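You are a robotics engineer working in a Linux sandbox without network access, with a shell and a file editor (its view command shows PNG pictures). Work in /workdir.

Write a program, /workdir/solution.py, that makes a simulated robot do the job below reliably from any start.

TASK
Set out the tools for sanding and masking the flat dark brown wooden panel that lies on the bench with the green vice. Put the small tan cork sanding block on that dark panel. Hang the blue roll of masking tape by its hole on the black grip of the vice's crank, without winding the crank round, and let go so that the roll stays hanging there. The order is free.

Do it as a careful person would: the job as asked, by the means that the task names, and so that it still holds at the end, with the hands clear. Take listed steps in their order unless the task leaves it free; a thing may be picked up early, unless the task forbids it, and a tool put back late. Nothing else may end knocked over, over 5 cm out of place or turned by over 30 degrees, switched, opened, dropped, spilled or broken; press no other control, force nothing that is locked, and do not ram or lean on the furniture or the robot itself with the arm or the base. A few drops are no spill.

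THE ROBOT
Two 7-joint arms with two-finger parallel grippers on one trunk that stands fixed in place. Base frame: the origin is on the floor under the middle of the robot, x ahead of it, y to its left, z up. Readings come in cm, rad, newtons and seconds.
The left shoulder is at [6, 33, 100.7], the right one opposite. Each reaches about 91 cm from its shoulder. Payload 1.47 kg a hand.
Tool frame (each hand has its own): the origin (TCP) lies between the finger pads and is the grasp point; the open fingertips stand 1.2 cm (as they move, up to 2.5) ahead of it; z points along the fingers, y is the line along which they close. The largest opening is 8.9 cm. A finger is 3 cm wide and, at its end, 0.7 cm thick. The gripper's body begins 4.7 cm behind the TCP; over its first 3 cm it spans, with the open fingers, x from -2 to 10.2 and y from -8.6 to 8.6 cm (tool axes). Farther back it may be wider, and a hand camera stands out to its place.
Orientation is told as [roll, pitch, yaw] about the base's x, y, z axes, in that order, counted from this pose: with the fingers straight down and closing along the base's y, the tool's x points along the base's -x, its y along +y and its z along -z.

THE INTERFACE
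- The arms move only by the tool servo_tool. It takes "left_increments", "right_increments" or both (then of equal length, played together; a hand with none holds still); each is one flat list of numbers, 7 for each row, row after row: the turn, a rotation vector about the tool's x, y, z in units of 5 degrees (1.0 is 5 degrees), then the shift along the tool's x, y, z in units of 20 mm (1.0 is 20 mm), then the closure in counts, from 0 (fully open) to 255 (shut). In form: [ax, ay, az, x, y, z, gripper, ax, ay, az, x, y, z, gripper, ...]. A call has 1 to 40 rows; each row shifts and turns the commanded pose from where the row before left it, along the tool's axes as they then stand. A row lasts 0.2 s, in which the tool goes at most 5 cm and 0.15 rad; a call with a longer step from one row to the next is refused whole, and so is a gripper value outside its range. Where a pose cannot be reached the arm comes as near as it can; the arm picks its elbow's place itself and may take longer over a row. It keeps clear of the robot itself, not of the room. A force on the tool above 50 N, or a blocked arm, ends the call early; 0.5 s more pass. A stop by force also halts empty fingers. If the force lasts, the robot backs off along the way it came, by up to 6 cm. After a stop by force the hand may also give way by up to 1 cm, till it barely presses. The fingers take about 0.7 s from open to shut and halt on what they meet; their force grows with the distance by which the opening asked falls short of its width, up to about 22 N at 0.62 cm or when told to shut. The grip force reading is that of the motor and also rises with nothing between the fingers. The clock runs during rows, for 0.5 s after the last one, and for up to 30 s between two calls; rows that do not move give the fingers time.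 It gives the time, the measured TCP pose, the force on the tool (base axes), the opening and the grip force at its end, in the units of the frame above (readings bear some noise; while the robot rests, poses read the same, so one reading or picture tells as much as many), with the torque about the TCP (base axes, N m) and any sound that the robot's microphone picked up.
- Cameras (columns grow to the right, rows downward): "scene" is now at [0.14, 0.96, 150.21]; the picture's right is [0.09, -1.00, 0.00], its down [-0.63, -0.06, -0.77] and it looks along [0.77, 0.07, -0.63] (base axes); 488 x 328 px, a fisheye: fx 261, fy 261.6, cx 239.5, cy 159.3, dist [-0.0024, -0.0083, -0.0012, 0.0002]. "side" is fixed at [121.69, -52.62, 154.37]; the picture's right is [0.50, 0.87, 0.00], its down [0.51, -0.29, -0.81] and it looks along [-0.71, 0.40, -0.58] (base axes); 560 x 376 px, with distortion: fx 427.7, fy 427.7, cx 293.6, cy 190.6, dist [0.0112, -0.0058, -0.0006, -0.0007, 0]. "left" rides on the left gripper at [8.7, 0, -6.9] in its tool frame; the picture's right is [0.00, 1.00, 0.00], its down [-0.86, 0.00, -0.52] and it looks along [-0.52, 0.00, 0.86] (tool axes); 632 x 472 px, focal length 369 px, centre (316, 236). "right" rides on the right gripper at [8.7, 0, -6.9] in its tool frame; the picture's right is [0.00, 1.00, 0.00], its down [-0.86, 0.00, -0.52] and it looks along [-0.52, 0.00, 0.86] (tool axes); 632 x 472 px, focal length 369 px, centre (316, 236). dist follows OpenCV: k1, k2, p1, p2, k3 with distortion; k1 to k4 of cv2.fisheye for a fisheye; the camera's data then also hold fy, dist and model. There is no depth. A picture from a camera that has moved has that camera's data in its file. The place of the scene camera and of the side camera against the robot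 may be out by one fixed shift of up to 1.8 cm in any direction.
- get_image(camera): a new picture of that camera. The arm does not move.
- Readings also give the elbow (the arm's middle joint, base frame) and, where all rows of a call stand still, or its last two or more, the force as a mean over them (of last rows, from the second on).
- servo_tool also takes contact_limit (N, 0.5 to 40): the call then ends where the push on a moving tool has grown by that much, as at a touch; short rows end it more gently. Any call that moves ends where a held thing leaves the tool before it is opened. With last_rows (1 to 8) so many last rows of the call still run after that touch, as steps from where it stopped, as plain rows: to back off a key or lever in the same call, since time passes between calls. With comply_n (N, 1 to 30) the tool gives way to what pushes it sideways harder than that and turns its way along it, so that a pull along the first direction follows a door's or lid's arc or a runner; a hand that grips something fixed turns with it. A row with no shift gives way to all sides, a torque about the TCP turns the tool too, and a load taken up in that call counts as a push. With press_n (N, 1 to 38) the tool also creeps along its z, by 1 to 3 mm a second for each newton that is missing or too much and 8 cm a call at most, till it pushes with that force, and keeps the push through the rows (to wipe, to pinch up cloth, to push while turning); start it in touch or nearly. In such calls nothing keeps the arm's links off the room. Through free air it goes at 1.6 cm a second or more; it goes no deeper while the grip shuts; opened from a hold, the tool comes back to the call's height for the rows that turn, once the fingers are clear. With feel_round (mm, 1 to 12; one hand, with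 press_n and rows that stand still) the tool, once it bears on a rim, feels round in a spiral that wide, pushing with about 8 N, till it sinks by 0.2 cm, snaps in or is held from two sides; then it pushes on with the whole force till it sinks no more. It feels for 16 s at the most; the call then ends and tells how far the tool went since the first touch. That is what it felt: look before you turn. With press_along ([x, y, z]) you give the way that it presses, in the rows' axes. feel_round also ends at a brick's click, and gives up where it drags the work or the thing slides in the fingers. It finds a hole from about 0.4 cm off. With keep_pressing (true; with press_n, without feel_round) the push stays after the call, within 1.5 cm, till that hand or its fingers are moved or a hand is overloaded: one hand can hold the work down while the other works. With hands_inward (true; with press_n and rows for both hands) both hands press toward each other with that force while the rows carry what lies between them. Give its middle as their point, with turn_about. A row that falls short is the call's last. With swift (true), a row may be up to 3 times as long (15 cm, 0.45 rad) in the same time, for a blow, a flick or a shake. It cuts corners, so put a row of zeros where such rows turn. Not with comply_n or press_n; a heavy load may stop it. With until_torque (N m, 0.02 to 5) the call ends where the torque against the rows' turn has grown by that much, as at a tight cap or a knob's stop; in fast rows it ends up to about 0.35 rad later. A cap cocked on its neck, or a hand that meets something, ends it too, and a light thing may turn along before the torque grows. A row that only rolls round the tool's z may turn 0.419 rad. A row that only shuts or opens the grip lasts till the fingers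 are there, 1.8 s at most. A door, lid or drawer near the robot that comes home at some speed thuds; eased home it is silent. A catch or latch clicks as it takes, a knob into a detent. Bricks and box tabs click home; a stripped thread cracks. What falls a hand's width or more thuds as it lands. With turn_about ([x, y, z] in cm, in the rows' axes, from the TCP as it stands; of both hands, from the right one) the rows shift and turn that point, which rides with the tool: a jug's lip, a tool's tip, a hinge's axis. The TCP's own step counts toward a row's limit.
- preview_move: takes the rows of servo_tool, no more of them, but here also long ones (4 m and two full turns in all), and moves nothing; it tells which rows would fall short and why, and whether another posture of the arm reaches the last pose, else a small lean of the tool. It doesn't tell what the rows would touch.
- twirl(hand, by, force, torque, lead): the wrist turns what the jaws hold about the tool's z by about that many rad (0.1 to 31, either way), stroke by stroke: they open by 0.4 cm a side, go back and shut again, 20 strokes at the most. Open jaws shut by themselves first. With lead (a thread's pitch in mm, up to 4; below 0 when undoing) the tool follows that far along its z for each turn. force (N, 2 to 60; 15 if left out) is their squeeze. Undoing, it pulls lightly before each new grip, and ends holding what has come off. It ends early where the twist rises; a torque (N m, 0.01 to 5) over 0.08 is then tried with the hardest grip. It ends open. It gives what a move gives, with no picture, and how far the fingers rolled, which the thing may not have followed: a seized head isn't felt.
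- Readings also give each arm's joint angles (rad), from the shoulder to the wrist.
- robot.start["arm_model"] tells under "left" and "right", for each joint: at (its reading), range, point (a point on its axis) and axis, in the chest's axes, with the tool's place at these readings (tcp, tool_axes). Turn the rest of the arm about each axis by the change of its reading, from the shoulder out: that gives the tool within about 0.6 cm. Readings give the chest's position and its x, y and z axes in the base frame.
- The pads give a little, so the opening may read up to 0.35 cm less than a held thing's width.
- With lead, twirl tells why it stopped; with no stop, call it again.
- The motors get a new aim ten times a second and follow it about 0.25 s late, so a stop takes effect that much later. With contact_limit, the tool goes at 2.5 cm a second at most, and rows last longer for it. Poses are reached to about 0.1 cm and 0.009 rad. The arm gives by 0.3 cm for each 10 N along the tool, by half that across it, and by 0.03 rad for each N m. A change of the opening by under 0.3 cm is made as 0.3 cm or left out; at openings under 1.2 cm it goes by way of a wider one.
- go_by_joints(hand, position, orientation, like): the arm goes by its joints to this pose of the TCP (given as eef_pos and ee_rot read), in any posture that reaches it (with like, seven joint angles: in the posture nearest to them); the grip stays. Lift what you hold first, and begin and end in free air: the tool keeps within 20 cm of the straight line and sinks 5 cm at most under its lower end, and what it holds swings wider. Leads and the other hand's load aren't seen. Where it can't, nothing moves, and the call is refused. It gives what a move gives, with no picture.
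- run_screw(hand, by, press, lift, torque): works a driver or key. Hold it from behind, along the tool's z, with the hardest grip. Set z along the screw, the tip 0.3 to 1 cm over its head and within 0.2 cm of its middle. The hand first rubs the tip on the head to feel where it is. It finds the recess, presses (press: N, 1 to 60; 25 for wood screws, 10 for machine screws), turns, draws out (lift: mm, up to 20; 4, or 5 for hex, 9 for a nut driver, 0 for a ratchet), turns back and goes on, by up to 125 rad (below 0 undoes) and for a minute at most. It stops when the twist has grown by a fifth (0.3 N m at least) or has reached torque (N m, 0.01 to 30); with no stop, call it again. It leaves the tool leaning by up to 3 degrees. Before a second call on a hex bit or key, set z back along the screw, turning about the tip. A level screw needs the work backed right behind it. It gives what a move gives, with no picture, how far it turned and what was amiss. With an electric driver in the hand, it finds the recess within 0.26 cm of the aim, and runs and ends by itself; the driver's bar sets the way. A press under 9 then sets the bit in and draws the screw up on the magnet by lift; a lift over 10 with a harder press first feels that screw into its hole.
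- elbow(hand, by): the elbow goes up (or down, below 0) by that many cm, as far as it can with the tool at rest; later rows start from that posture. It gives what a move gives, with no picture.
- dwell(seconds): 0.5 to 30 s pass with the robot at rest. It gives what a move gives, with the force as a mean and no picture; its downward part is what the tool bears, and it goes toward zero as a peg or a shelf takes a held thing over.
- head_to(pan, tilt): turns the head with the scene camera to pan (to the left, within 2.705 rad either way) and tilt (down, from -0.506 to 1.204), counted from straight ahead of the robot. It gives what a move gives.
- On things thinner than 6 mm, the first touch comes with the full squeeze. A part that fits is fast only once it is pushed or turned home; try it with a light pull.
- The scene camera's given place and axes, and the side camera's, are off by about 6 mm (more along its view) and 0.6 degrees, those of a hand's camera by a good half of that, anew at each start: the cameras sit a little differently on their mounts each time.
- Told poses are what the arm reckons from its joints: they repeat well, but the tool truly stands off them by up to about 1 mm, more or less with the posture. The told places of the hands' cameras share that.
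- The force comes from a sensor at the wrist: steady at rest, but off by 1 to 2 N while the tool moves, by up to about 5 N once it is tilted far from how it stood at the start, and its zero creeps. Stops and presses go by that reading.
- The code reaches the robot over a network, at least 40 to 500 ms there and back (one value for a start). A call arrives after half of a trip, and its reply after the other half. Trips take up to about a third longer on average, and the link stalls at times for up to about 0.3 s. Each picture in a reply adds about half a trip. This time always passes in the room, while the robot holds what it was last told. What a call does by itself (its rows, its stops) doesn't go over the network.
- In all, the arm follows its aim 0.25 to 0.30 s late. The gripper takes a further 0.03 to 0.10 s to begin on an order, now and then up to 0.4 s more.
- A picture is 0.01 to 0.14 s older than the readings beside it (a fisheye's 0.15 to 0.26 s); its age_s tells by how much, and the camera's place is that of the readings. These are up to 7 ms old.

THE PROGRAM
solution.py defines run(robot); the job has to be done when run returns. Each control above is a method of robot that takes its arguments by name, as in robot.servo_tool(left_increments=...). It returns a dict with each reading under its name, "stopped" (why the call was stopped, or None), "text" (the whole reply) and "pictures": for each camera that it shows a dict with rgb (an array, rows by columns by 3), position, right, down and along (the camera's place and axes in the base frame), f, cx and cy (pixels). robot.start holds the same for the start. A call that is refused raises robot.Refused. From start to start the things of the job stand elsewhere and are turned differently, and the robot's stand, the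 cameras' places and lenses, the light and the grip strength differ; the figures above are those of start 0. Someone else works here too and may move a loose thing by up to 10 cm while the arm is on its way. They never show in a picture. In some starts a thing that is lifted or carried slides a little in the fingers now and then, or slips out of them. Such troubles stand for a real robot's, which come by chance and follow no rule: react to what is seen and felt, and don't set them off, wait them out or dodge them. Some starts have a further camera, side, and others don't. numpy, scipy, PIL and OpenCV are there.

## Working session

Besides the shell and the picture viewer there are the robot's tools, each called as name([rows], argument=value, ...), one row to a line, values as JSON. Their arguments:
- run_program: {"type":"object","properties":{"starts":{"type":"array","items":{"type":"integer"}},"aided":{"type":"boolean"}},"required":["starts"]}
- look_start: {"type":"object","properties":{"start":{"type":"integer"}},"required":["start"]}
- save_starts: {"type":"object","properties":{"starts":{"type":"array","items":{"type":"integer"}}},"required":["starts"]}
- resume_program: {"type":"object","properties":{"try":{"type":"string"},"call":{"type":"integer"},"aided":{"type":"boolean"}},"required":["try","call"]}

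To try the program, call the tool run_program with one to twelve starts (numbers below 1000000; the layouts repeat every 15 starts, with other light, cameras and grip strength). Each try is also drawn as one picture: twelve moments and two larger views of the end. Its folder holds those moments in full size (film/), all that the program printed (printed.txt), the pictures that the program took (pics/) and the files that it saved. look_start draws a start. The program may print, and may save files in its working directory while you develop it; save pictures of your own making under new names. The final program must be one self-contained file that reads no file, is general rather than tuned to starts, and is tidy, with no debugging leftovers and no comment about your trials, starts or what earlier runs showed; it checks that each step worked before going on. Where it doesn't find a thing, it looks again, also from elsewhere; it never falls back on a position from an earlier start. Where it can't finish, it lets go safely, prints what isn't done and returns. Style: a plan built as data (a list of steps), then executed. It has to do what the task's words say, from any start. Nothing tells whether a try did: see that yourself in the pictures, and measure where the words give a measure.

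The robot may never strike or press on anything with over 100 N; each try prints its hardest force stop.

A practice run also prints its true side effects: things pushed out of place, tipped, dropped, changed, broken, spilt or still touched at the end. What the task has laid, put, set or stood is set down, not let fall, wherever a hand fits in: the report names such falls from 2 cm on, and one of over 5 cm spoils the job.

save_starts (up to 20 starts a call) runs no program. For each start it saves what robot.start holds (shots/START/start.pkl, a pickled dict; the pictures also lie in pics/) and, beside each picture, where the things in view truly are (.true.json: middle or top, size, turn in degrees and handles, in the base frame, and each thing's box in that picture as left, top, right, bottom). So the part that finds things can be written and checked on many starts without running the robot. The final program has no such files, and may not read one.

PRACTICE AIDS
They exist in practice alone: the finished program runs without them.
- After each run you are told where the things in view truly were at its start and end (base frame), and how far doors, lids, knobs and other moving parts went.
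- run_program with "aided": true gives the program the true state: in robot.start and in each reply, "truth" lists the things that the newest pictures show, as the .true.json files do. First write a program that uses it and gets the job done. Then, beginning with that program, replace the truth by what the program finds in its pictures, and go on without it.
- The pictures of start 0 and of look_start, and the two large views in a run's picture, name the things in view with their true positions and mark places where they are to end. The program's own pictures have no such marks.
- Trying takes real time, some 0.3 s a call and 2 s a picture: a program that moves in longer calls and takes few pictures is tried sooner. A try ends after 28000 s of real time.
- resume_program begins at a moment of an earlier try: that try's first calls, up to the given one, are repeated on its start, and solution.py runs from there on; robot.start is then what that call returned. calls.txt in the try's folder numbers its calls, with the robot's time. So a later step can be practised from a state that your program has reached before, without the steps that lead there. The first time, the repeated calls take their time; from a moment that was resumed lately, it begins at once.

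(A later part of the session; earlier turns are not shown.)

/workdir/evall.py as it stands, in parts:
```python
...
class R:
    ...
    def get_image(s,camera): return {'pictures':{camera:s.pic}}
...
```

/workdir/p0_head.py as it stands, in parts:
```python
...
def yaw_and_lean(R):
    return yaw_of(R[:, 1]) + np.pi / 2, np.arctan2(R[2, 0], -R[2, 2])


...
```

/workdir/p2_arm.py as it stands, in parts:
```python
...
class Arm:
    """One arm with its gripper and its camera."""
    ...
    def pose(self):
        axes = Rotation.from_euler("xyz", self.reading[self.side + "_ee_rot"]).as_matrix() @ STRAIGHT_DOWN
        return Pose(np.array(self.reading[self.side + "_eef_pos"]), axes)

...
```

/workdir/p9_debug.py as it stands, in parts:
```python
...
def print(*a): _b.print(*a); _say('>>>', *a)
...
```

View /workdir/m1027.png

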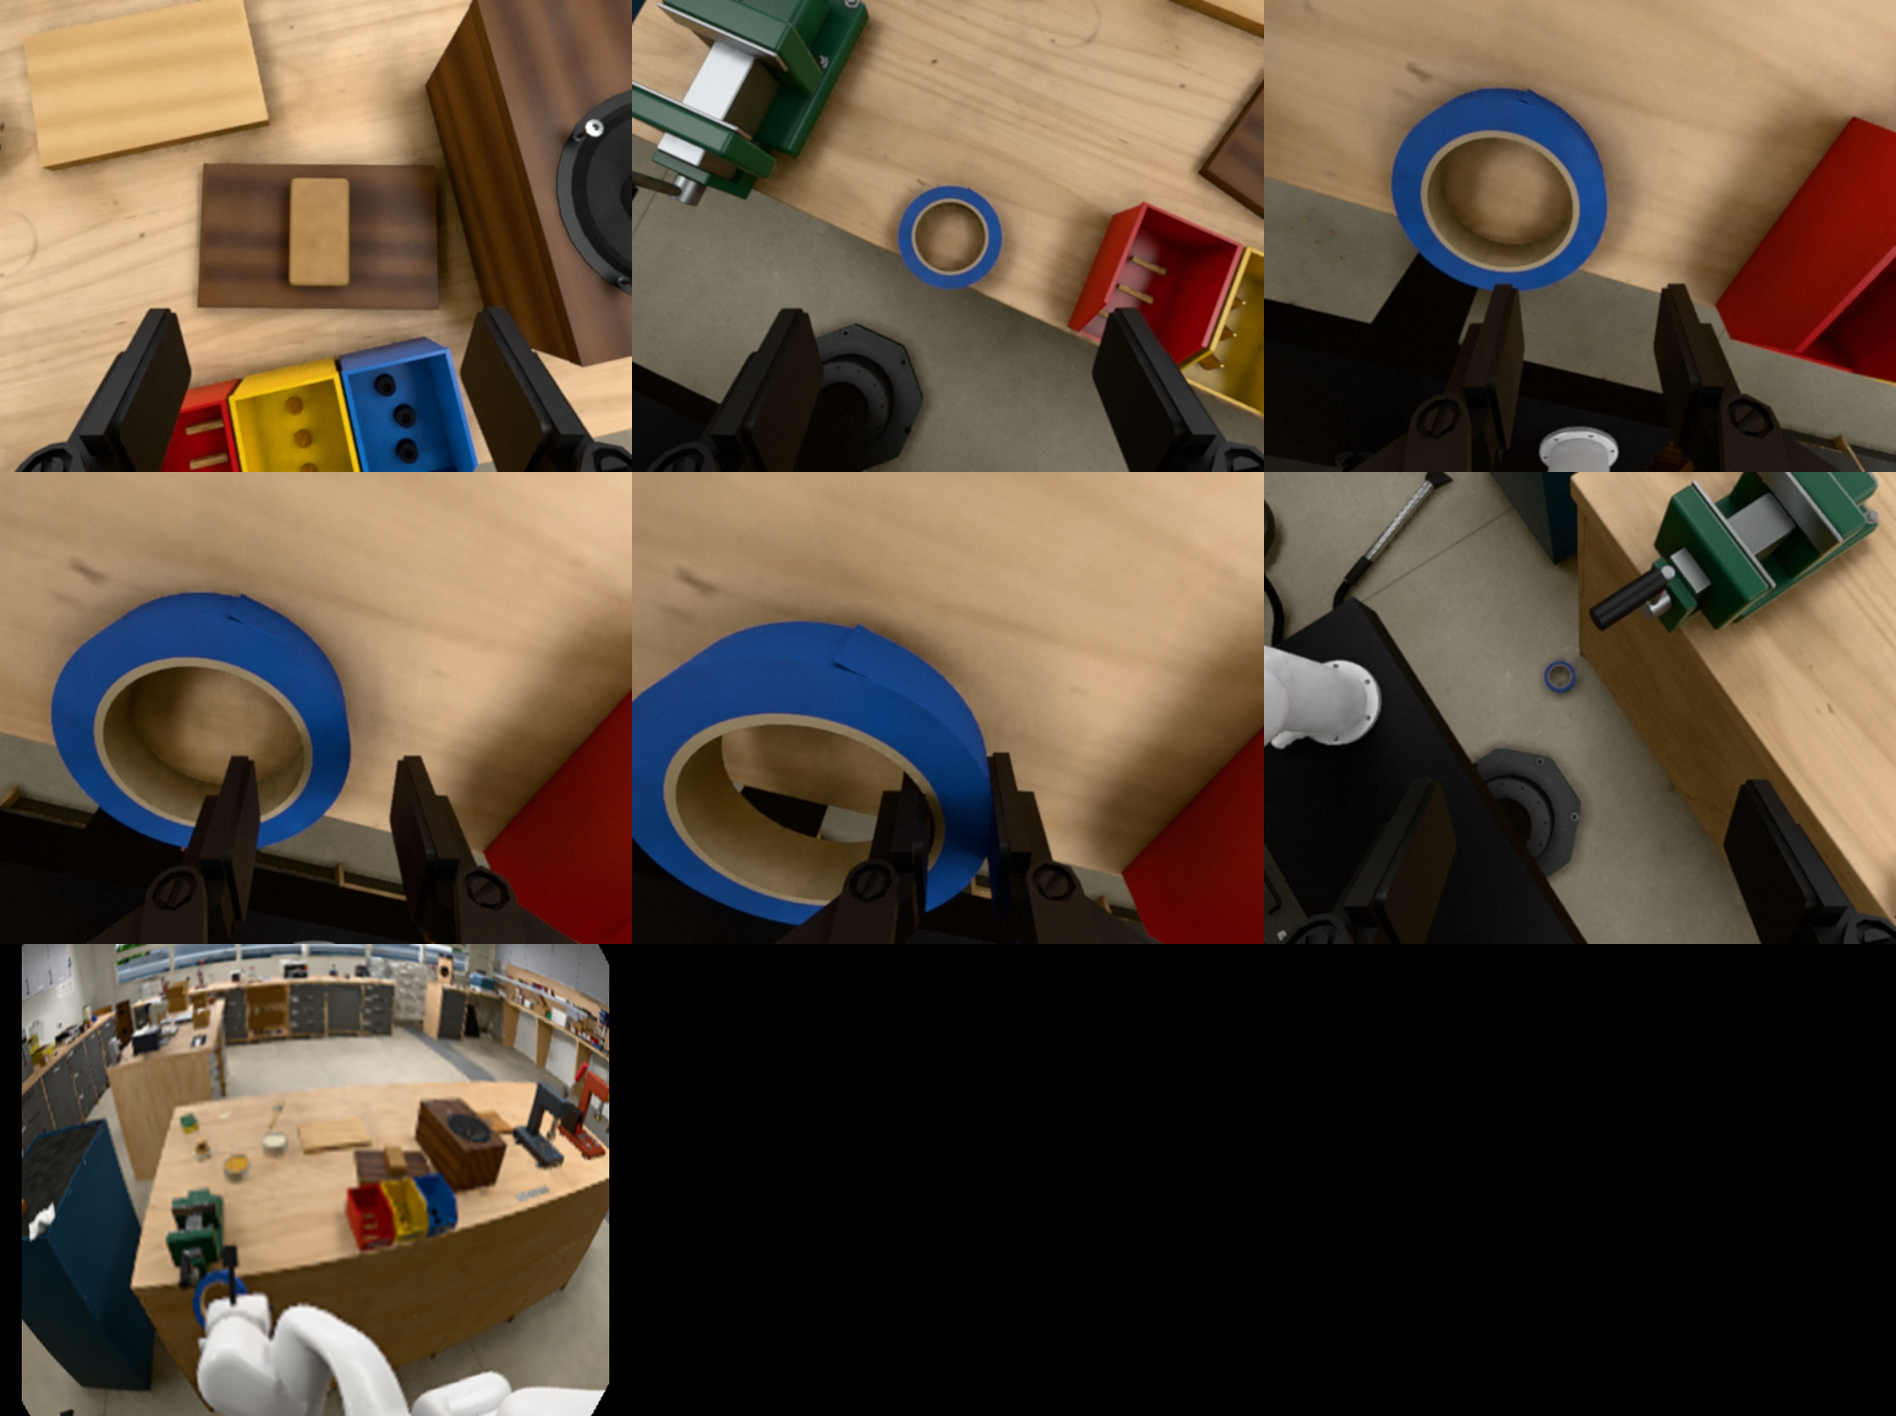

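```bash
cd /workdir && cat p9_debug.py; cat p0_head.py; ls
```

```text
# ======== development harness
import pickle as _pk, builtins as _b, io as _io, time as _time, traceback as _tb
np.set_printoptions(precision=2, suppress=True, linewidth=200)
_LOG, _OUT, _TAG = [], _io.StringIO(), ['']
def _say(*a): _b.print(*a, file=_OUT)
def print(*a): _b.print(*a); _say('>>>', *a)
def _state(s):
    r, h = s.reading, s.side
    return f"t={r['clock']} {h[0]} p={s.pose.p} yl={np.array(yaw_and_lean(s.pose.R))} q={np.array(r[h+'_joint angles'])} F={r[h+'_ft_force']} w={s.opening} {(r['stopped'] or '')[:90]} {r.get('sound','') or ''}"
def _wrap(cls, name, show):
    f = getattr(cls, name)
    def g(s, *a, **k):
        out = None
        try:
            out = f(s, *a, **k); return out
        finally:
            try: show(s, out, *a, **k)
            except Exception as e: _say('dbg', repr(e))
    setattr(cls, name, g)
_wrap(Arm, 'move', lambda s, o, *p, **k: _say('  move', _state(s), 'err', s.pose.p - p[-1].p, 'top', round(max(q.p[2] for q in p), 1)))
_wrap(Arm, 'look', lambda s, o: _LOG[-1].update(reading={k: v for k, v in s.reading.items() if k.startswith(s.side + '_')}))
_wrap(Arm, 'swing', lambda s, o, p: _say('  swing', o, _state(s)))
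_wrap(Arm, 'raise_elbow', lambda s, o: _say('  elbow', _state(s)))
_wrap(Arm, 'grip', lambda s, o, w: _say('  grip', w, o))
_wrap(Job, 'measure_hold', lambda s, o: _say('  hold', s.hold.p, 'tilt', round(roll_tilt(s.hold), 2)))
_wrap(Job, 'survey', lambda s, o, *a, **k: _say('  survey', o, {n: (p.p, round(np.degrees(p.yaw))) for n, p in s.things.items()}))
_wrap(Job, 'best_grasp', lambda s, o, n, a: len(a) == 1 and (_say('  grasp', o[0].side, round(o[1].cost, 1), o[1].hand.p, np.array(yaw_and_lean(o[1].hand.R)), o[1].opening, o[1].hold.p),
      _LOG.append(dict(tag='map', heights=np.float16(s.map.heights), things={k: tuple(v) for k, v in s.things.items()}, hand=tuple(o[1].hand), opening=o[1].opening))))
_fit = fit_outline
def fit_outline(view, shape, guess, slack, *a):
    f = _fit(view, shape, guess, slack, *a)
    if shape is not OPEN_FINGERS: _say('      fit', shape.colour, f.pose.p, round(np.degrees(f.pose.yaw)), 'sup %.2f seen %.2f' % f[1:])
    return f
class _Robot:
    def __init__(s, robot): s._r = robot
    def __getattr__(s, n): return getattr(s._r, n)
    def get_image(s, camera):
        r = s._r.get_image(camera=camera); pic = dict(r['pictures'][camera]); pic['rgb'] = cv2.imencode('.png', pic['rgb'])[1]
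        T = r.get('truth') or []; T = T['things'] if isinstance(T, dict) else T
        _say('    look', len(_LOG), [(t['name'][:4], t['centre'], t['yaw'], t['tilt']) for t in T if t['name'] in ('cork sanding block', 'masking tape', 'walnut top panel')])
        _LOG.append(dict(tag=f'{len(_LOG)} {_TAG[0]}', pic=pic, side=camera, truth={t['name']: t for t in T}, reading={k: v for k, v in r.items() if k.startswith(camera + '_')}))
        return r
def _traced(action):
    def g(job, *a):
        _TAG[0] = action.__name__ + ' ' + ' '.join(a); _say('==', _TAG[0], round(_time.process_time(), 1)); return action(job, *a)
    return g
PLAN = [s._replace(action=_traced(s.action)) for s in PLAN]
_run = run
def run(robot):
    try: _run(_Robot(robot))
    except BaseException: _say(_tb.format_exc()); raise
    finally: _pk.dump(_LOG, open('log.pkl', 'wb')); open('out.txt', 'w').write(_OUT.getvalue().replace('array', '').replace('np.float64', ''))
"""Put the cork sanding block on the dark panel and hang the roll of masking tape on the grip of the vice's crank.

Lengths are in cm and angles in rad, in the robot's base frame.  The job is the list PLAN at the end of this file.
"""
from collections import namedtuple
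from contextlib import suppress
from itertools import product

import cv2
import numpy as np
from scipy.spatial.transform import Rotation

# The workshop's things.  The vice is measured from the middle of its crank's grip.
BENCH_Z = 88.0
BLOCK_SIZE = np.array([11.0, 6.2, 3.4])
PANEL_SIZE = np.array([26.0, 16.0, 1.8])
ROLL_RADIUS, ROLL_CORE, ROLL_HOLE, ROLL_WIDTH = 5.4, 4.0, 3.75, 2.5
GRIP_RADIUS, GRIP_LENGTH, GRIP_HEIGHT = 1.1, 7.0, 12.0
VICE_MIDDLE, VICE_SIZE = np.array([16.0, 0.0, -5.5]), np.array([19.0, 13.0, 13.0])
BENCH_EDGE = 7.0
BENCH_TINT = np.array([1.22, 1.0, 0.75])

# The robot's arms and hands.
REACH, FOLDED, WRIST_BACK, WRIST_OFFSET = 64.0, 18.0, 24.7, 7.6
TRUNK, TRUNK_RADIUS = np.array([-12.0, 0.0]), 17.5
OPEN = 8.88
CAMERA_PLACE = np.array([8.7, 0.0, -6.9])
CAMERA_ALONG = np.array([-0.515, 0.0, 0.857])
STRAIGHT_DOWN = np.diag([-1.0, 1.0, -1.0])
UP = np.array([0.0, 0.0, 1.0])


class Trouble(Exception):
    """A step did not work."""


class FellShort(Trouble):
    """An arm did not get to its aim."""


class Missing(Trouble):
    """A thing shows nowhere within reach."""


# ---------------------------------------------------------------- geometry

class Pose(namedtuple("Pose", "p R")):
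    """A place p and axes R (as columns)."""

    def points(self, local):
        return np.asarray(local) @ self.R.T + self.p

    def local(self, points):
        return (np.asarray(points) - self.p) @ self.R

    def times(self, other):
        return Pose(self.points(other.p), self.R @ other.R)

    def inverse(self):
        return Pose(-self.p @ self.R, self.R.T)

    def raised(self, by):
        return Pose(self.p + by * UP, self.R)

    def towards(self, other, share):
        return Pose(self.p + share * (other.p - self.p), self.R @ turn(share * turn_of(self.R.T @ other.R)))

    def gap(self, other):
        """The distance and the angle to another pose."""
        return np.linalg.norm(other.p - self.p), np.linalg.norm(turn_of(self.R.T @ other.R))

    @property
    def yaw(self):
        """The way that x heads when y is level and z is up."""
        return yaw_of(self.R[:, 1]) - np.pi / 2


def turn(vector):
    return cv2.Rodrigues(np.asarray(vector, float))[0]


def turn_of(R):
    return Rotation.from_matrix(R).as_rotvec()


def heading(yaw):
    return np.array([np.cos(yaw), np.sin(yaw), 0.0])


def yaw_of(v):
    return np.arctan2(v[1], v[0])


def wrap(angle, period=2 * np.pi):
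    return (angle + period / 2) % period - period / 2


def at_height(p, z):
    return np.array([p[0], p[1], z])


def level(p, yaw):
    return Pose(np.asarray(p, float), turn(yaw * UP))


def leaning(yaw, lean):
    """Tool axes with the camera on the side of yaw and the fingers raised that way from straight down by lean."""
    return turn(yaw * UP) @ turn([0, -lean, 0]) @ np.diag([1.0, -1.0, -1.0])


def yaw_and_lean(R):
    return yaw_of(R[:, 1]) + np.pi / 2, np.arctan2(R[2, 0], -R[2, 2])


def ramp(value, zero, one):
    return np.clip((value - zero) / (one - zero), 0, 1)


def corners(size):
    return np.array(list(product(*[(-s / 2, s / 2) for s in size])))


def circle(radius, z, count=40):
    a = np.linspace(0, 2 * np.pi, count, endpoint=False)
    return np.column_stack([radius * np.cos(a), radius * np.sin(a), np.full(count, z)])


def cylinder(radius, length):
    return np.vstack([circle(radius, -length / 2), circle(radius, length / 2)])


def fingertip(opening):
    """How far the fingertips stand ahead of the TCP."""
    return np.interp(opening, [2.0, 4.0, 6.1, 7.5, OPEN], [2.5, 2.4, 2.05, 1.7, 1.2])


def finger_parts(opening):
    """The fingers' tips, pads and knuckles as convex sets of points in the tool frame."""
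    pad, tip = opening / 2, fingertip(opening)
    knuckle = np.interp(opening, [2.0, OPEN], [5.9, 8.5])
    profiles = [(1.5, [(pad, tip), (pad + 0.65, tip), (pad, tip - 1.0), (pad + 0.65, tip - 1.0)]),
                (1.5, [(pad, tip - 1.0), (pad + 1.1, tip - 1.0), (pad, tip - 4.3), (pad + 1.3, tip - 4.3)]),
                (1.4, [(pad, tip - 4.3), (pad + 1.5, tip - 4.6), (min(pad, 2.0), -4.7), (pad + 1.5, -4.7)]),
                (0.7, [(pad + 1.3, tip - 4.3), (knuckle, tip - 6.7), (knuckle, tip - 7.9), (5.0, -8.0)])]
    return [np.array([(x, side * y, z) for x in (-half, half) for y, z in profile])
            for side in (-1, 1) for half, profile in profiles]


def balls(points, radius=0.0):
    points = np.reshape(points, (-1, 3))
    return np.column_stack([points, np.full(len(points), radius)])


def hand_balls(*openings):
    """The fingers at these openings, the gripper's body, the camera and the wrist as balls in the tool frame."""
    return np.vstack([
        balls(np.unique(np.vstack([part for opening in openings for part in finger_parts(opening)]), axis=0)),
        balls(list(product((-3, 3), (-5, 0, 5), (-5, -9.5, -14))), 0.4),
        balls(list(product([-5.6], (-3, 0, 3), (-8, -11.7))), 0.4),
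        balls(list(product((7, 10.8), (-1.5, 1.5), (-6, -10))), 0.4),
        balls([(0, 0, -18), (0, 0, -22.5), (0, 0, -27)], 4.8)])
aided.py
brief.py
cal.py
casts.py
col.py
core.py
core_a.py
core_old.py
dbg.py
ev.py
ev2.py
evall.py
evbench.py
evcol.py
evcol2.py
evgrip.py
evhold.py
evhold2.py
evlog.py
evlog2.py
evmap.py
evmap2.py
evpost.py
evprop.py
evq.py
evroute.py
evskew.py
final_candidate.py
g.py
gather.py
keep.py
kin.py
lay.py
lights.py
m1027.png
mk.sh
mont.py
o.sh
p0_head.py
p1_vision.py
p2_arm.py
p3_job.py
p8_faults.py
p9_debug.py
pics
probe.py
px.py
px2.py
reach.py
runs
scat.py
sep.py
sep2.py
shots
showlog.py
showmaps.py
simik.py
simik2.py
solution.py
start0
summ.py
v
```

```bash
cd /workdir && cat p1_vision.py
```

```text
# ---------------------------------------------------------------- seeing

Shape = namedtuple("Shape", "colour hulls hole", defaults=[None])
SHAPES = {
    "block": Shape("block", [np.vstack([corners(BLOCK_SIZE - [0.9, 0.9, 0]), corners(BLOCK_SIZE - [0.4, 0.4, 0.8])])]),
    "panel": Shape("walnut", [corners(PANEL_SIZE)]),
    "roll": Shape("blue", [cylinder(ROLL_RADIUS, ROLL_WIDTH)], circle(ROLL_CORE, ROLL_WIDTH / 2)),
    "grip": Shape("black", [cylinder(GRIP_RADIUS, GRIP_LENGTH)[:, [2, 0, 1]]]),
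}
VICE = Shape("green", [corners(VICE_SIZE) + VICE_MIDDLE, corners([GRIP_LENGTH + 3.5, 2.4, 2.4]) + [1.75, 0, 0]])
OPEN_FINGERS = Shape("dark", [corners([3, 0.65, 4]) + [0, side * (OPEN + 0.65) / 2, fingertip(OPEN) - 2]
                              for side in (-1, 1)])

Fit = namedtuple("Fit", "pose support seen")


class Grid:
    """Square cells on a level plane; rows run along x and columns along y."""

    def __init__(self, middle, half, cell):
        self.cell, self.origin = cell, np.asarray(middle[:2], float) - half
        steps = np.arange(int(2 * half / cell) + 1) * cell
        self.xy = np.stack(np.meshgrid(steps, steps, indexing="ij"), -1) + self.origin
        self.size = self.xy.shape[:2]

    def points(self, z):
        return np.dstack([self.xy, np.full(self.size, z)])

    def index(self, points):
        return (np.asarray(points)[..., :2] - self.origin) / self.cell


def convex_mask(size, outlines, grow=0):
    mask = np.zeros(size, np.uint8)
    for outline in outlines:
        cv2.fillConvexPoly(mask, cv2.convexHull(np.clip(outline, -5e3, 5e3).round().astype(np.int32)), 1)
    return cv2.dilate(mask, np.ones((2 * grow + 1,) * 2, np.uint8)) > 0


def tones(rgb, offset):
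    """Brightness, redness and yellowness as logarithms; the offset keeps the ratios steady in the dark."""
    r, g, b = np.moveaxis(np.log(rgb + offset), -1, 0)
    return np.array([g, r - g, g - b])


def bench_samples(rgb):
    """Some of a picture's lightest and warmest colours, which are those of the bench top."""
    colours = np.float32(cv2.blur(rgb, (3, 3))[::8, ::8]).reshape(-1, 3)
    light, red, yellow = tones(colours, 4)
    warm = (red > -0.03) & (red < 0.45) & (yellow > 0.03) & (yellow < 0.6)
    if warm.mean() < 0.05:
        return colours[:0]
    return colours[warm & (light + 2 * red > np.percentile((light + 2 * red)[warm], 95) - 0.3)]


class View:
    """A hand camera's picture, with maps (0 to 1) of where it is clear and where it shows each material."""

    BURNT_OUT = 248

    def __init__(self, picture, bench_colours):
        self.camera = Pose(np.array(picture["position"], float),
                           np.column_stack([picture["right"], picture["down"], picture["along"]]))
        self.focal, self.centre = picture["f"], np.array([picture["cx"], picture["cy"]])
        self.size = picture["rgb"].shape[:2]
        self.maps = {"clear": np.ones(self.size, np.float32)}
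        if len(bench_colours) == 0:
            bench_colours = np.array([160 * BENCH_TINT])
        sound = bench_colours[bench_colours[:, 0] < self.BURNT_OUT]
        usual = np.median(sound if len(sound) > 50 else bench_colours, 0)
        rgb = cv2.GaussianBlur(picture["rgb"].astype(np.float32), (0, 0), 1.0)
        burnt = rgb[..., 0] > self.BURNT_OUT
        rgb[burnt, 0] = np.maximum(rgb[burnt, 0], rgb[burnt, 1] * usual[0] / usual[1])
        balance = np.float32(usual[1] * BENCH_TINT / usual)
        self.add_materials(rgb * balance, self.local_bench(rgb * balance, usual * balance))

    def local_bench(self, rgb, usual):
        """The colour that the bare bench has round each pixel, in the light that falls there."""
        small = cv2.resize(rgb, None, fx=1 / 8, fy=1 / 8, interpolation=cv2.INTER_AREA)
        light, red, yellow = tones(small, 60) - tones(usual, 60)[:, None, None]
        bare = (ramp(light, -0.7, -0.45) * ramp(np.abs(red + 0.005), 0.045, 0.025)
                * ramp(np.abs(yellow + 0.01), 0.055, 0.035) * ramp(yellow - 1.4 * red, -0.05, -0.03))
        weight = (bare * np.exp(4 * light))[..., None]
        spread = 0.6 * self.focal / max(self.camera.p[2] - BENCH_Z, 10)
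        sums = cv2.GaussianBlur(np.dstack([weight * small + 0.01 * usual, weight + 0.01]), (0, 0), spread)
        return cv2.resize(np.float32(sums[..., :3] / sums[..., 3:]), rgb.shape[1::-1])

    def add_materials(self, rgb, bench):
        """All tones are counted from the colour that the bench has in a shadow of the same depth."""
        depth, ruddy, tan = tones(rgb, 60) - tones(bench, 60)
        tan = tan - 0.18 * depth ** 2
        light, red, yellow = tones(rgb, 4) - tones(bench, 4)
        blue = ramp(-red - yellow, 0.55, 0.85) * ramp(-yellow, 0.35, 0.55)
        green = ramp(-red, 0.3, 0.5) * ramp(yellow, -0.25, -0.12)
        neutral = ramp(np.abs(red + 0.15), 0.3, 0.2) * ramp(np.abs(yellow + 0.2), 0.5, 0.35)
        shade = np.clip(-light, 0, 1.3)
        red, yellow = red - 0.12 * shade, yellow - 0.38 * shade ** 2
        warm = ramp(red, -0.12, -0.06)
        self.maps.update(
            blue=blue, green=green, dark=ramp(light, -0.45, -1.05),
            bright=np.maximum.reduce([blue, ramp(red, 0.35, 0.55), ramp(yellow, 0.5, 0.7)]),
            block=warm * ramp(tan - 0.2 * np.maximum(light + 0.15, 0), 0.015, 0.095),
            cork=(warm * ramp(tan, 0.035, 0.075) * ramp(tan, 0.3, 0.22) * ramp(red, 0.25, 0.15)
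                  * ramp(light, 0.0, -0.12) * ramp(light, -1.5, -1.2)),
            walnut=(ramp(light, -0.25, -0.5) * ramp(tan - 1.4 * ruddy, -0.04, -0.1)
                    * ramp(red, -0.2, -0.1) * ramp(red, 0.5, 0.35)),
            black=ramp(light, -0.7, -1.0) * np.maximum(neutral, ramp(light, -2.2, -2.6) * (1 - green)),
            other=np.maximum(ramp(np.abs(yellow + 0.015) - 0.15 * shade, 0.05, 0.09), ramp(np.abs(red), 0.05, 0.09)))

    def project(self, points):
        local = self.camera.local(points)
        return self.centre + self.focal * local[..., :2] / np.maximum(local[..., 2:], 1e-3)

    def covered_by(self, hulls, pose, grow):
        """The pixels behind these convex sets of points."""
        return convex_mask(self.size, [self.project(pose.points(hull)) for hull in hulls], grow)

    def read(self, name, pixels):
        image = self.maps[name] if isinstance(name, str) else np.float32(name)
        return cv2.remap(image, np.clip(pixels, -9, 9999).astype(np.float32), None, cv2.INTER_LINEAR)

    def sample(self, name, points):
        """A map's values where these points (rows by columns by 3) are seen; 0 outside the picture."""
        return self.read(name, self.project(points))

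    def outline(self, shape, pose):
        """Points (in the shape's frame) on the border of its colour, and the outward direction in the picture."""
        loops = [(hull[cv2.convexHull(np.float32(self.project(pose.points(hull))), returnPoints=False)[:, 0]], 1)
                 for hull in shape.hulls]
        if shape.hole is not None:
            loops.append((shape.hole * [1, 1, np.sign(pose.local(self.camera.p)[2])], -1))
        points, normals = [], []
        for loop, outward in loops:
            loop = np.vstack([loop, loop[:1]])
            way = np.r_[0, np.cumsum(np.linalg.norm(np.diff(loop, axis=0), axis=1))]
            here, ahead = (np.column_stack([np.interp((np.arange(72) + lead) * way[-1] / 72, way, c) for c in loop.T])
                           for lead in (0.5, 0.6))
            pixels = self.project(pose.points(here))
            normal = (self.project(pose.points(ahead)) - pixels)[:, ::-1] * [1, -1]
            normal /= np.linalg.norm(normal, axis=1, keepdims=True) + 1e-9
            points.append(here)
            normals.append(normal * outward * np.sign(np.sum(normal * (pixels - pixels.mean(0)))))
        return np.vstack(points), np.vstack(normals)

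    def edges(self, shape, pose, span):
        """For each outline point: its normal, how far out the nearest border is, how sharp, and whether in sight."""
        points, normals = self.outline(shape, pose)
        scale = self.focal / np.linalg.norm(pose.p - self.camera.p)
        reach, width = int(span * scale) + 2, int(np.clip(0.3 * scale, 2, 6))
        steps = np.arange(-reach - width, reach + width) + 0.5
        pixels = self.project(pose.points(points))[:, None] + steps[:, None] * normals[:, None]
        colour, clear = (np.cumsum(np.pad(self.read(name, pixels), ((0, 0), (1, 0))), 1) / width
                         for name in (shape.colour, "clear"))
        clear = clear[:, 2 * width:] - clear[:, :-2 * width] > 1.98
        drop = (2 * colour[:, width:-width] - colour[:, :-2 * width] - colour[:, 2 * width:]) * clear
        offsets = np.arange(-reach, reach + 1)
        best = np.argmax(drop * (1 - 0.3 * np.abs(offsets) / reach), 1)
        return points, normals / scale, offsets[best] / scale, drop[np.arange(len(best)), best], clear[:, reach]


def fit_outline(view, shape, guess, slack, spans=(1.5, 1.0, 0.6, 0.4, 0.3)):
    """Lays the shape's outline on the borders in the view, looking for them within ever smaller spans.

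    slack tells how far the guess may be out: three shifts along and three turns about the shape's own axes.
    """
    slack, change = np.asarray(slack, float), np.zeros(6)

    def posed(by):
        return guess.times(Pose(by[:3] * slack[:3], turn(by[3:] * slack[3:])))

    def across(by):
        return np.sum(view.project(posed(by).points(points)) * normals, 1)

    for span in spans:
        points, normals, offset, sharpness, in_sight = view.edges(shape, posed(change), span)
        target = across(change) + offset
        for _ in range(3):
            now = across(change)
            slope = np.column_stack([across(change + 1e-3 * e) - now for e in np.eye(6)]) / 1e-3
            weight = ramp(sharpness, 0.2, 0.6) / (1 + ((target - now) / (0.4 * span)) ** 2) / 0.3 ** 2
            change = change + np.linalg.solve(slope.T @ (slope * weight[:, None]) + np.eye(6),
                                              slope.T @ (weight * (target - now)) - change)
    agrees = in_sight & (sharpness > 0.3) & (np.abs(target - across(change)) < 0.3)
    return Fit(posed(change), agrees.sum() / max(in_sight.sum(), 1), in_sight.mean())


def best_matches(view, grid, z, pattern, half, yaws, count=3):
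    """Searches the level plane z for a pattern: a list of (map, region, weight) for places x, y in its own frame."""
    spots = grid.points(z)
    clear = view.sample("clear", spots)
    local = Grid([0, 0], np.ceil(half / grid.cell) * grid.cell + 1e-6, grid.cell).xy
    layers, scores = {}, []
    for yaw in yaws:
        score = 0
        for name, region, weight in pattern(local @ heading(yaw)[:2], local @ heading(yaw + np.pi / 2)[:2]):
            if name not in layers:
                layers[name] = view.sample(name, spots) * clear + 0.3 * (1 - clear)
            score = score + cv2.filter2D(layers[name], -1, np.float32(region * weight / region.sum()))
        scores.append(score)
    top, which = np.max(scores, 0), np.argmax(scores, 0)
    matches = []
    for _ in range(count):
        cell = np.unravel_index(np.argmax(top), top.shape)
        matches.append((top[cell], level(spots[cell], yaws[which[cell]])))
        top[np.linalg.norm(grid.xy - grid.xy[cell], axis=-1) < 4] = -1
    return matches


def slab_pattern(size, name, *covers):
    """A rectangle of one material, on which things of other materials may lie."""
    def pattern(x, y):
        out = np.maximum(np.abs(x) - size[0] / 2, np.abs(y) - size[1] / 2)
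        border = (out > 0.4) & (out < 2.0)
        inside = [(material, out < -0.2, 1.0) for material in (name, *covers)]
        return [*inside, (name, border, -1.0), ("black", border, -0.3)]
    return pattern


def roll_pattern(x, y):
    r = np.hypot(x, y)
    return [("blue", (r > ROLL_CORE + 0.2) & (r < ROLL_RADIUS - 0.2), 1.0),
            ("blue", r < ROLL_HOLE - 0.5, -0.6), ("blue", (r > ROLL_RADIUS + 1) & (r < ROLL_RADIUS + 2.5), -0.6)]


def crank_pattern(x, y):
    """The black grip with the green jaws behind it."""
    def box(first, last, half_width):
        return (x > first) & (x < last) & (np.abs(y) < half_width)

    grip = box(-GRIP_LENGTH / 2, GRIP_LENGTH / 2, GRIP_RADIUS)
    return [("black", grip, 0.5), ("black", box(-5.5, 2.5, 3) & ~grip, -0.4),
            ("green", box(7.5, 10, 5), 0.3), ("green", box(18.5, 21, 4), 0.2), ("green", box(-8, 0, 8) & ~grip, -0.3)]


Lying = namedtuple("Lying", "pattern half height yaws merit")
LYING = {
    "panel": Lying(slab_pattern(PANEL_SIZE, "walnut", "cork"), 18, PANEL_SIZE[2], np.arange(30) * np.pi / 30, 1.5),
    "block": Lying(slab_pattern(BLOCK_SIZE, "cork"), 9, BLOCK_SIZE[2], np.arange(18) * np.pi / 18, 1.4),
    "roll": Lying(roll_pattern, 8, ROLL_WIDTH, [0.0], 1.2),
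}


def fit_lying(view, name, guess, least_support):
    """The fit of a thing near the guess, or None if too little of its outline shows there.

    It lies flat, or else propped on an edge; the pose is given as level either way.
    """
    shape, turning = SHAPES[name], 0.2 * (len(LYING[name].yaws) > 1)
    fit = fit_outline(view, shape, guess, [2, 2, 0, 0, 0, turning])
    if name != "panel" and fit.support < 0.85:
        pose, support, seen = fit_outline(view, shape, fit.pose.raised(0.9), [1, 1, 0.3, 0.3, 0.2, turning])
        if support - 0.15 > fit.support:
            fit = Fit(level(pose.p, pose.yaw), support - 0.15, seen)
    return fit if fit.seen > 0.45 and fit.support > least_support else None


def find_lying(view, name, near, within, floor):
    """The pose of a thing that lies at the height floor, or None."""
    pattern, half, height, yaws, merit = LYING[name]
    grid = Grid(near, within + half, 0.4 if within < 30 else 0.6)
    best = None
    for score, top in best_matches(view, grid, floor + height, pattern, half, yaws):
        fit = fit_lying(view, name, top.raised(-height / 2), 0.55) if score > 0.35 else None
        if fit is not None and score + fit.support > merit:
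            best, merit = fit.pose, score + fit.support
    return best


def find_vice(view):
    """Roughly where the grip is, judging by the largest green thing in view, or None."""
    grid = Grid(view.camera.p, 60, 1.0)
    green = cv2.GaussianBlur(view.sample("green", grid.points(BENCH_Z + GRIP_HEIGHT / 2)), (0, 0), 5)
    cell = np.unravel_index(np.argmax(green), green.shape)
    if green[cell] < 0.3:
        return None
    yaw = yaw_of(grid.xy[cell])
    return level(at_height(grid.xy[cell], BENCH_Z + GRIP_HEIGHT) - VICE_MIDDLE[0] * heading(yaw), yaw)


def find_grip(view, rough):
    """The pose of the crank's grip, with x towards the vice, or None."""
    yaws = rough.yaw + np.radians(np.arange(-60, 61, 4))
    fits = [fit_outline(view, SHAPES["grip"], pose, [1, 1, 0, 0, 0, 0.1], (0.8, 0.6, 0.4, 0.3))
            for score, pose in best_matches(view, Grid(rough.p, 40, 0.4), rough.p[2], crank_pattern, 22, yaws)
            if score > 0.45]
    return next((fit.pose for fit in fits if fit.seen > 0.95 and fit.support > 0.6), None)
```

```bash
cd /workdir && cat > p7_probe.py <<'EOF'

np.set_printoptions(precision=2, suppress=True, linewidth=200)
def _tr(r):
    T = r.get('truth') or []; T = T['things'] if isinstance(T, dict) else T
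    return [(t['name'][:8], t['centre'], t.get('yaw'), t.get('tilt')) for t in T if t['name'] in ('masking tape','bench vice crank')]
def run(robot):
    arm = Arm.__new__(Arm)
    arm.robot, arm.side, arm.reading = robot, 'right', robot.start
    arm.closure = 255.0
    def st(tag):
        r = arm.reading
        print(tag, r['clock'], arm.pose.p, np.array(yaw_and_lean(arm.pose.R)), 'q', r['right_joint angles'], 'elbow', r['right_elbow'], 'F', r['right_ft_force'], r['right_torque'], 'w', arm.opening, r.get('stopped'))
    st('start')
    print(robot.start.get('text'))
    for c in ('right', 'side', 'scene'):
        r = robot.get_image(camera=c); print(c, _tr(r))
EOF
cat p0_head.py p1_vision.py p2_arm.py p3_job.py p7_probe.py > solution.py; python -c "import solution"
```

```text
(no output)
```

resume_program(try="031_start1027", call=97, aided=true)

```text
start 1027: the program ran to its end; ended at 176 s after 3 calls; force stops 0; side effects: masking tape is still touched; picture: runs/032_start1027/film.png
truly, at the start (base frame, cm): cork sanding block middle [74.5, -4.4, 89.7], turned -86.0 degrees; walnut top panel middle [77.9, -48.7, 88.9], turned 77.0 degrees; masking tape middle [54.2, -11.2, 89.2], turned 93.0 degrees; bench vice crank middle [44.9, 15.0, 97.3], turned to 0.0 degrees (shut 0.0, open 2400.0); bench vice jaw middle [52.8, 15.0, 95.4], slid to 0.0 (shut 0.0, open 6.0); wooden dowel middle [53.5, -31.3, 88.7], turned -90.0 degrees; parts bin middle [57.5, -32.0, 91.6], turned -90.0 degrees; wooden dowel middle [57.0, -32.4, 88.7], turned -90.0 degrees; brass spike middle [53.5, -42.4, 89.5], turned -90.0 degrees; wooden dowel middle [60.5, -32.6, 88.7], turned -90.0 degrees; parts bin middle [57.5, -42.5, 91.6], turned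 -90.0 degrees; brass spike middle [57.0, -42.5, 89.5], turned -90.0 degrees; brass spike middle [60.5, -42.3, 89.5], turned -90.0 degrees; rubber foot middle [53.5, -53.0, 88.8], turned -90.0 degrees; parts bin middle [57.5, -53.0, 91.6], turned -90.0 degrees; rubber foot middle [57.0, -53.6, 88.8], turned -90.0 degrees
truly, at the end (base frame, cm): cork sanding block middle [77.9, -48.9, 91.5], turned -103.0 degrees; walnut top panel middle [77.9, -48.7, 88.9], turned 77.0 degrees; masking tape middle [36.5, 7.6, 97.8], turned 80.0 degrees; bench vice crank middle [44.9, 15.0, 97.3], turned to 0.0 degrees (shut 0.0, open 2400.0); bench vice jaw middle [52.8, 15.0, 95.4], slid to 0.0 (shut 0.0, open 6.0); wooden dowel middle [53.5, -31.3, 88.7], turned -90.0 degrees; wooden dowel middle [57.0, -32.4, 88.7], turned -90.0 degrees; parts bin middle [57.5, -32.0, 91.6], turned -90.0 degrees
truly, parts that move: bench vice crank turns from 0 (shut) to 2400 (open) degrees: 0 at the start, 0 to 0 on the way, 0 at the end; bench vice jaw slides from 0 (shut) to 60 (open) mm: 0 at the start, 0 to 0 on the way, 0 at the end; first woofer screw slides from 0 (shut) to 14 (open) mm: 0 at the start, 0 to 0 on the way, 0 at the end
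start 173.9 [33.94  3.07 99.99] [0.   0.87] q [0.958, -0.258, 0.237, 2.419, -1.023, 0.895, 1.84] elbow [3.51, -34.41, 130.29] F [0.1, -0.2, -1.0] [-0.02, 0.02, 0.04] w 1.87 None
clock: 173.9
left_eef_pos: [36.68, 51.85, 127.95]
left_ee_rot: [-0.002, 0.301, -2.593]
left_ft_force: [0.4, 0.6, 0.1]
left_torque: [-0.08, 0.06, 0.0]
left_width: 8.89
left_grasp_force: 0.1
left_joint angles: [-0.527, -0.436, -0.014, 1.63, -0.009, 1.646, 0.005]
left_elbow: [-0.59, 29.21, 129.49]
right_eef_pos: [33.94, 3.07, 99.99]
right_ee_rot: [-0.004, 0.867, -3.14]
right_ft_force: [0.1, -0.2, -1.0]
right_torque: [-0.02, 0.02, 0.04]
right_width: 1.87
right_grasp_force: 28.0
right_joint angles: [0.958, -0.258, 0.237, 2.419, -1.023, 0.895, 1.84]
right_elbow: [3.51, -34.41, 130.29]
right hand out of reach, approached as far as the arm can: row 1
chest position: [0.02, 0.0, 100.7]
chest axes: [[1.0, 0.0, 0.0], [0.0, 1.0, 0.0], [0.0, 0.0, 1.0]]
head pan, tilt: [-0.195, 0.634]
right [('masking ', [36.5, 7.6, 97.8], 80.0, 49), ('bench vi', [44.9, 15.0, 97.3], None, None)]
side [('masking ', [36.4, 7.6, 97.8], 80.0, 49), ('bench vi', [44.9, 15.0, 97.3], None, None)]
scene [('masking ', [36.5, 7.6, 97.8], 80.0, 49), ('bench vi', [44.9, 15.0, 97.3], None, None)]
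```

resume_program(try="031_start1027", call=98, aided=true)

```text
start 1027: the program ran to its end; ended at 179 s after 3 calls; force stops 1, the hardest at 54 N; side effects: masking tape on the floor; picture: runs/033_start1027/film.png
truly, at the start (base frame, cm): cork sanding block middle [74.5, -4.4, 89.7], turned -86.0 degrees; walnut top panel middle [77.9, -48.7, 88.9], turned 77.0 degrees; masking tape middle [54.2, -11.2, 89.2], turned 93.0 degrees; bench vice crank middle [44.9, 15.0, 97.3], turned to 0.0 degrees (shut 0.0, open 2400.0); bench vice jaw middle [52.8, 15.0, 95.4], slid to 0.0 (shut 0.0, open 6.0); wooden dowel middle [53.5, -31.3, 88.7], turned -90.0 degrees; parts bin middle [57.5, -32.0, 91.6], turned -90.0 degrees; wooden dowel middle [57.0, -32.4, 88.7], turned -90.0 degrees; brass spike middle [53.5, -42.4, 89.5], turned -90.0 degrees; wooden dowel middle [60.5, -32.6, 88.7], turned -90.0 degrees; parts bin middle [57.5, -42.5, 91.6], turned -90.0 degrees; brass spike middle [57.0, -42.5, 89.5], turned -90.0 degrees; brass spike middle [60.5, -42.3, 89.5], turned -90.0 degrees; rubber foot middle [53.5, -53.0, 88.8], turned -90.0 degrees; parts bin middle [57.5, -53.0, 91.6], turned -90.0 degrees; rubber foot middle [57.0, -53.6, 88.8], turned -90.0 degrees
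truly, at the end (base frame, cm): cork sanding block middle [77.9, -48.9, 91.5], turned -103.0 degrees; walnut top panel middle [77.9, -48.7, 88.9], turned 77.0 degrees; masking tape middle [40.7, 31.7, 1.3], turned -100.0 degrees; bench vice crank middle [44.9, 15.0, 97.3], turned to -0.0 degrees (shut 0.0, open 2400.0); bench vice jaw middle [52.8, 15.0, 95.4], slid to -0.0 (shut 0.0, open 6.0); wooden dowel middle [53.5, -31.3, 88.7], turned -90.0 degrees
truly, parts that move: bench vice crank turns from 0 (shut) to 2400 (open) degrees: 0 at the start, 0 to 0 on the way, -0 at the end; bench vice jaw slides from 0 (shut) to 60 (open) mm: 0 at the start, 0 to 0 on the way, -0 at the end
start 177.0 [33.57  6.31 96.08] [-0.06  1.52] q [1.051, 0.244, 0.459, 2.342, -1.611, 1.613, 2.506] elbow [9.81, -21.71, 127.99] F [0.9, 1.5, -0.6] [-0.01, -0.1, -0.18] w 0.0 stopped in row 11 (right hand): the force on the tool passed its limit at 54 N (the readings are from after the stop); the commanded pose is now the measured one
clock: 177.0
left_eef_pos: [36.68, 51.9, 127.94]
left_ee_rot: [0.0, 0.3, -2.593]
left_ft_force: [0.4, 0.4, -0.1]
left_torque: [-0.04, 0.06, 0.01]
left_width: 8.89
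left_grasp_force: 0.1
left_joint angles: [-0.527, -0.435, -0.016, 1.63, -0.009, 1.646, 0.005]
left_elbow: [-0.59, 29.31, 129.49]
right_eef_pos: [33.57, 6.31, 96.08]
right_ee_rot: [0.81, 1.496, -2.393]
right_ft_force: [0.9, 1.5, -0.6]
right_torque: [-0.01, -0.1, -0.18]
right_width: 0.0
right_grasp_force: 20.2
right_joint angles: [1.051, 0.244, 0.459, 2.342, -1.611, 1.613, 2.506]
right_elbow: [9.81, -21.71, 127.99]
right joints allow a turn about the tool's z of: [0.524, -5.411]
chest position: [0.04, 0.01, 100.7]
chest axes: [[1.0, 0.0001, -0.0001], [-0.0001, 1.0, 0.0], [0.0001, 0.0, 1.0]]
head pan, tilt: [-0.195, 0.634]
stops so far: 1, the hardest at 54 N
stopped in row 11 (right hand): the force on the tool passed its limit at 54 N (the readings are from after the stop); the commanded pose is now the measured one
right [('masking ', [41.6, 20.1, 18.2], 13.0, 142), ('bench vi', [44.9, 15.0, 97.3], None, None)]
side [('masking ', [45.0, 28.6, 2.8], 166.0, 17), ('bench vi', [44.9, 15.0, 97.3], None, None)]
scene [('masking ', [42.1, 32.2, 2.0], -120.0, 8), ('bench vi', [44.9, 15.0, 97.3], None, None)]
```

resume_program(try="031_start1027", call=96, aided=true)

```text
start 1027: the program ran to its end; ended at 173 s after 3 calls; force stops 0; side effects: masking tape is still touched; picture: runs/034_start1027/film.png
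truly, at the start (base frame, cm): cork sanding block middle [74.5, -4.4, 89.7], turned -86.0 degrees; walnut top panel middle [77.9, -48.7, 88.9], turned 77.0 degrees; masking tape middle [54.2, -11.2, 89.2], turned 93.0 degrees; bench vice crank middle [44.9, 15.0, 97.3], turned to 0.0 degrees (shut 0.0, open 2400.0); bench vice jaw middle [52.8, 15.0, 95.4], slid to 0.0 (shut 0.0, open 6.0); wooden dowel middle [53.5, -31.3, 88.7], turned -90.0 degrees; parts bin middle [57.5, -32.0, 91.6], turned -90.0 degrees; wooden dowel middle [57.0, -32.4, 88.7], turned -90.0 degrees; brass spike middle [53.5, -42.4, 89.5], turned -90.0 degrees; wooden dowel middle [60.5, -32.6, 88.7], turned -90.0 degrees; parts bin middle [57.5, -42.5, 91.6], turned -90.0 degrees; brass spike middle [57.0, -42.5, 89.5], turned -90.0 degrees; brass spike middle [60.5, -42.3, 89.5], turned -90.0 degrees; rubber foot middle [53.5, -53.0, 88.8], turned -90.0 degrees; parts bin middle [57.5, -53.0, 91.6], turned -90.0 degrees; rubber foot middle [57.0, -53.6, 88.8], turned -90.0 degrees
truly, at the end (base frame, cm): cork sanding block middle [77.9, -48.9, 91.5], turned -103.0 degrees; walnut top panel middle [77.9, -48.7, 88.9], turned 77.0 degrees; masking tape middle [36.5, 7.6, 97.7], turned 80.0 degrees; bench vice crank middle [44.9, 15.0, 97.3], turned to 0.0 degrees (shut 0.0, open 2400.0); bench vice jaw middle [52.8, 15.0, 95.4], slid to 0.0 (shut 0.0, open 6.0); wooden dowel middle [53.5, -31.3, 88.7], turned -90.0 degrees; wooden dowel middle [57.0, -32.4, 88.7], turned -90.0 degrees; parts bin middle [57.5, -32.0, 91.6], turned -90.0 degrees
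truly, parts that move: bench vice crank turns from 0 (shut) to 2400 (open) degrees: 0 at the start, 0 to 0 on the way, 0 at the end; bench vice jaw slides from 0 (shut) to 60 (open) mm: 0 at the start, 0 to 0 on the way, 0 at the end; first woofer screw slides from 0 (shut) to 14 (open) mm: 0 at the start, 0 to 0 on the way, 0 at the end
start 171.5 [33.95  3.06 99.93] [0.   0.87] q [-0.113, -0.784, 1.187, 2.505, -0.079, 0.524, 1.176] elbow [-12.59, -26.01, 122.79] F [0.2, -0.2, -1.0] [-0.03, 0.03, 0.03] w 1.87 None
clock: 171.5
left_eef_pos: [36.68, 51.85, 127.95]
left_ee_rot: [-0.002, 0.301, -2.593]
left_ft_force: [0.4, 0.4, 0.2]
left_torque: [-0.05, 0.06, 0.0]
left_width: 8.89
left_grasp_force: 0.1
left_joint angles: [-0.527, -0.436, -0.014, 1.63, -0.009, 1.646, 0.005]
left_elbow: [-0.59, 29.21, 129.49]
right_eef_pos: [33.95, 3.06, 99.93]
right_ee_rot: [-0.005, 0.867, -3.142]
right_ft_force: [0.2, -0.2, -1.0]
right_torque: [-0.03, 0.03, 0.03]
right_width: 1.87
right_grasp_force: 28.0
right_joint angles: [-0.113, -0.784, 1.187, 2.505, -0.079, 0.524, 1.176]
right_elbow: [-12.59, -26.01, 122.79]
right joints allow a turn about the tool's z of: [2.443, -4.887]
chest position: [0.02, 0.0, 100.7]
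chest axes: [[1.0, 0.0, 0.0], [0.0, 1.0, 0.0], [0.0, 0.0, 1.0]]
head pan, tilt: [-0.195, 0.634]
right [('masking ', [36.5, 7.6, 97.7], 80.0, 49), ('bench vi', [44.9, 15.0, 97.3], None, None)]
side [('masking ', [36.5, 7.6, 97.7], 80.0, 49), ('bench vi', [44.9, 15.0, 97.3], None, None)]
scene [('masking ', [36.5, 7.6, 97.7], 80.0, 49), ('bench vi', [44.9, 15.0, 97.3], None, None)]
```

```bash
cd /workdir && ls runs/032_start1027/pics runs/033_start1027/pics runs/033_start1027/film; python3 -c "
from PIL import Image
import glob
fs=[]
for r in ['034','032','033']:
    for c in ['right','side','scene']:
        fs.append(sorted(glob.glob('runs/%s_start1027/pics/*_%s.png'%(r,c)))[-1])
print(fs)
ims=[Image.open(f).convert('RGB').resize((632,440)) for f in fs]
W=Image.new('RGB',(632*3,440*3))
for i,m in enumerate(ims): W.paste(m,((i%3)*632,(i//3)*440))
W.save('m1027.png')
"; cat kin.py | head -60
```

```text
runs/032_start1027/pics:
123_right.json
123_right.png
124_side.json
124_side.png
125_scene.json
125_scene.png

runs/033_start1027/film:
00_172s.png
01_172s.png
02_172s.png
03_178s.png
04_178s.png
05_178s.png
06_178s.png
07_178s.png
08_178s.png
09_179s.png
10_179s.png
11_179s.png

runs/033_start1027/pics:
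125_right.json
125_right.png
126_side.json
126_side.png
127_scene.json
127_scene.png
['runs/034_start1027/pics/122_right.png', 'runs/034_start1027/pics/123_side.png', 'runs/034_start1027/pics/124_scene.png', 'runs/032_start1027/pics/123_right.png', 'runs/032_start1027/pics/124_side.png', 'runs/032_start1027/pics/125_scene.png', 'runs/033_start1027/pics/125_right.png', 'runs/033_start1027/pics/126_side.png', 'runs/033_start1027/pics/127_scene.png']
import numpy as np
from scipy.spatial.transform import Rotation as Rot
UP=np.array([0.,0.,1.])
DOWN_POSE=np.diag([-1.,1.,-1.])
def unit(v):
    v=np.asarray(v,float); return v/np.linalg.norm(v)
def turn(axis,a):
    x,y,z=axis; K=np.array([[0,-z,y],[z,0,-x],[-y,x,0.]])
    return np.eye(3)+np.sin(a)*K+(1-np.cos(a))*K@K
def heading(a): return np.array([np.cos(a),np.sin(a),0.])
def leaning(yaw,lean):
    h=heading(yaw); z=np.sin(lean)*h-np.cos(lean)*UP; x=np.cos(lean)*h+np.sin(lean)*UP
    return np.column_stack([x,np.cross(z,x),z])
def rotvec(R): return Rot.from_matrix(R).as_rotvec()
class Arm:
    def __init__(s,start,hand):
        m=start['arm_model'][hand]; c=np.array(start['chest position']); A=np.array(start['chest axes']).T
        s.at=np.array(m['at']); s.lo,s.hi=np.array(m['range']).T
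        s.point=np.array(m['point'])@A.T+c; s.axis=np.array([unit(a) for a in m['axis']])@A.T
        s.tcp=A@np.array(m['tcp'])+c; s.R=Rot.from_matrix(A@np.array(m['tool_axes']).T).as_matrix()
        s.shoulder=s.point[0]
    def fk(s,q):
        R=np.eye(3); t=np.zeros(3); P=np.zeros((7,3)); W=np.zeros((7,3))
        for i in range(7):
            P[i]=R@s.point[i]+t; W[i]=R@s.axis[i]
            R=R@turn(s.axis[i],q[i]-s.at[i]); t=P[i]-R@s.point[i]
        return R@s.tcp+t,R@s.R,P,W
    def ik(s,p,R,q,rest=None,margin=0.08,iters=60):
        q=np.array(q,float)
        for k in range(iters):
            pc,Rc,P,W=s.fk(q)
            e=np.r_[(p-pc)/30,rotvec(R@Rc.T)]
            if np.abs(e).max()<1e-3 and (rest is None or k>8): return q
            J=np.vstack([np.cross(W,pc-P).T/30,W.T])
            Ji=J.T@np.linalg.inv(J@J.T+(1e-4+0.02*min(1,e@e))*np.eye(6))
            d=Ji@e
            if rest is not None and k<20: d+=(np.eye(7)-Ji@J)@(rest-q)*0.3
            q=np.clip(q+d*min(1,0.5/np.abs(d).max()),s.lo+margin,s.hi-margin)
        return None
def pose_of(r,hand):
    return np.array(r[hand+'_eef_pos']), Rot.from_euler('xyz',r[hand+'_ee_rot']).as_matrix()@DOWN_POSE
def project(pic,P):
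    d=np.asarray(P,float)-pic['position']; x,y,z=d@pic['right'],d@pic['down'],d@pic['along']
    if pic.get('model')=='fisheye':
        r=np.hypot(x,y)+1e-9; t=np.arctan2(r,z); k=pic['dist']; t2=t*t
        s=t*(1+t2*(k[0]+t2*(k[1]+t2*(k[2]+t2*k[3]))))/r; s=np.where(t<1.4,s,1e3)
    else: s=1/np.maximum(z,1e-3)
    return np.stack([pic['cx']+pic['f']*x*s,pic['cy']+pic.get('fy',pic['f'])*y*s],-1)
```

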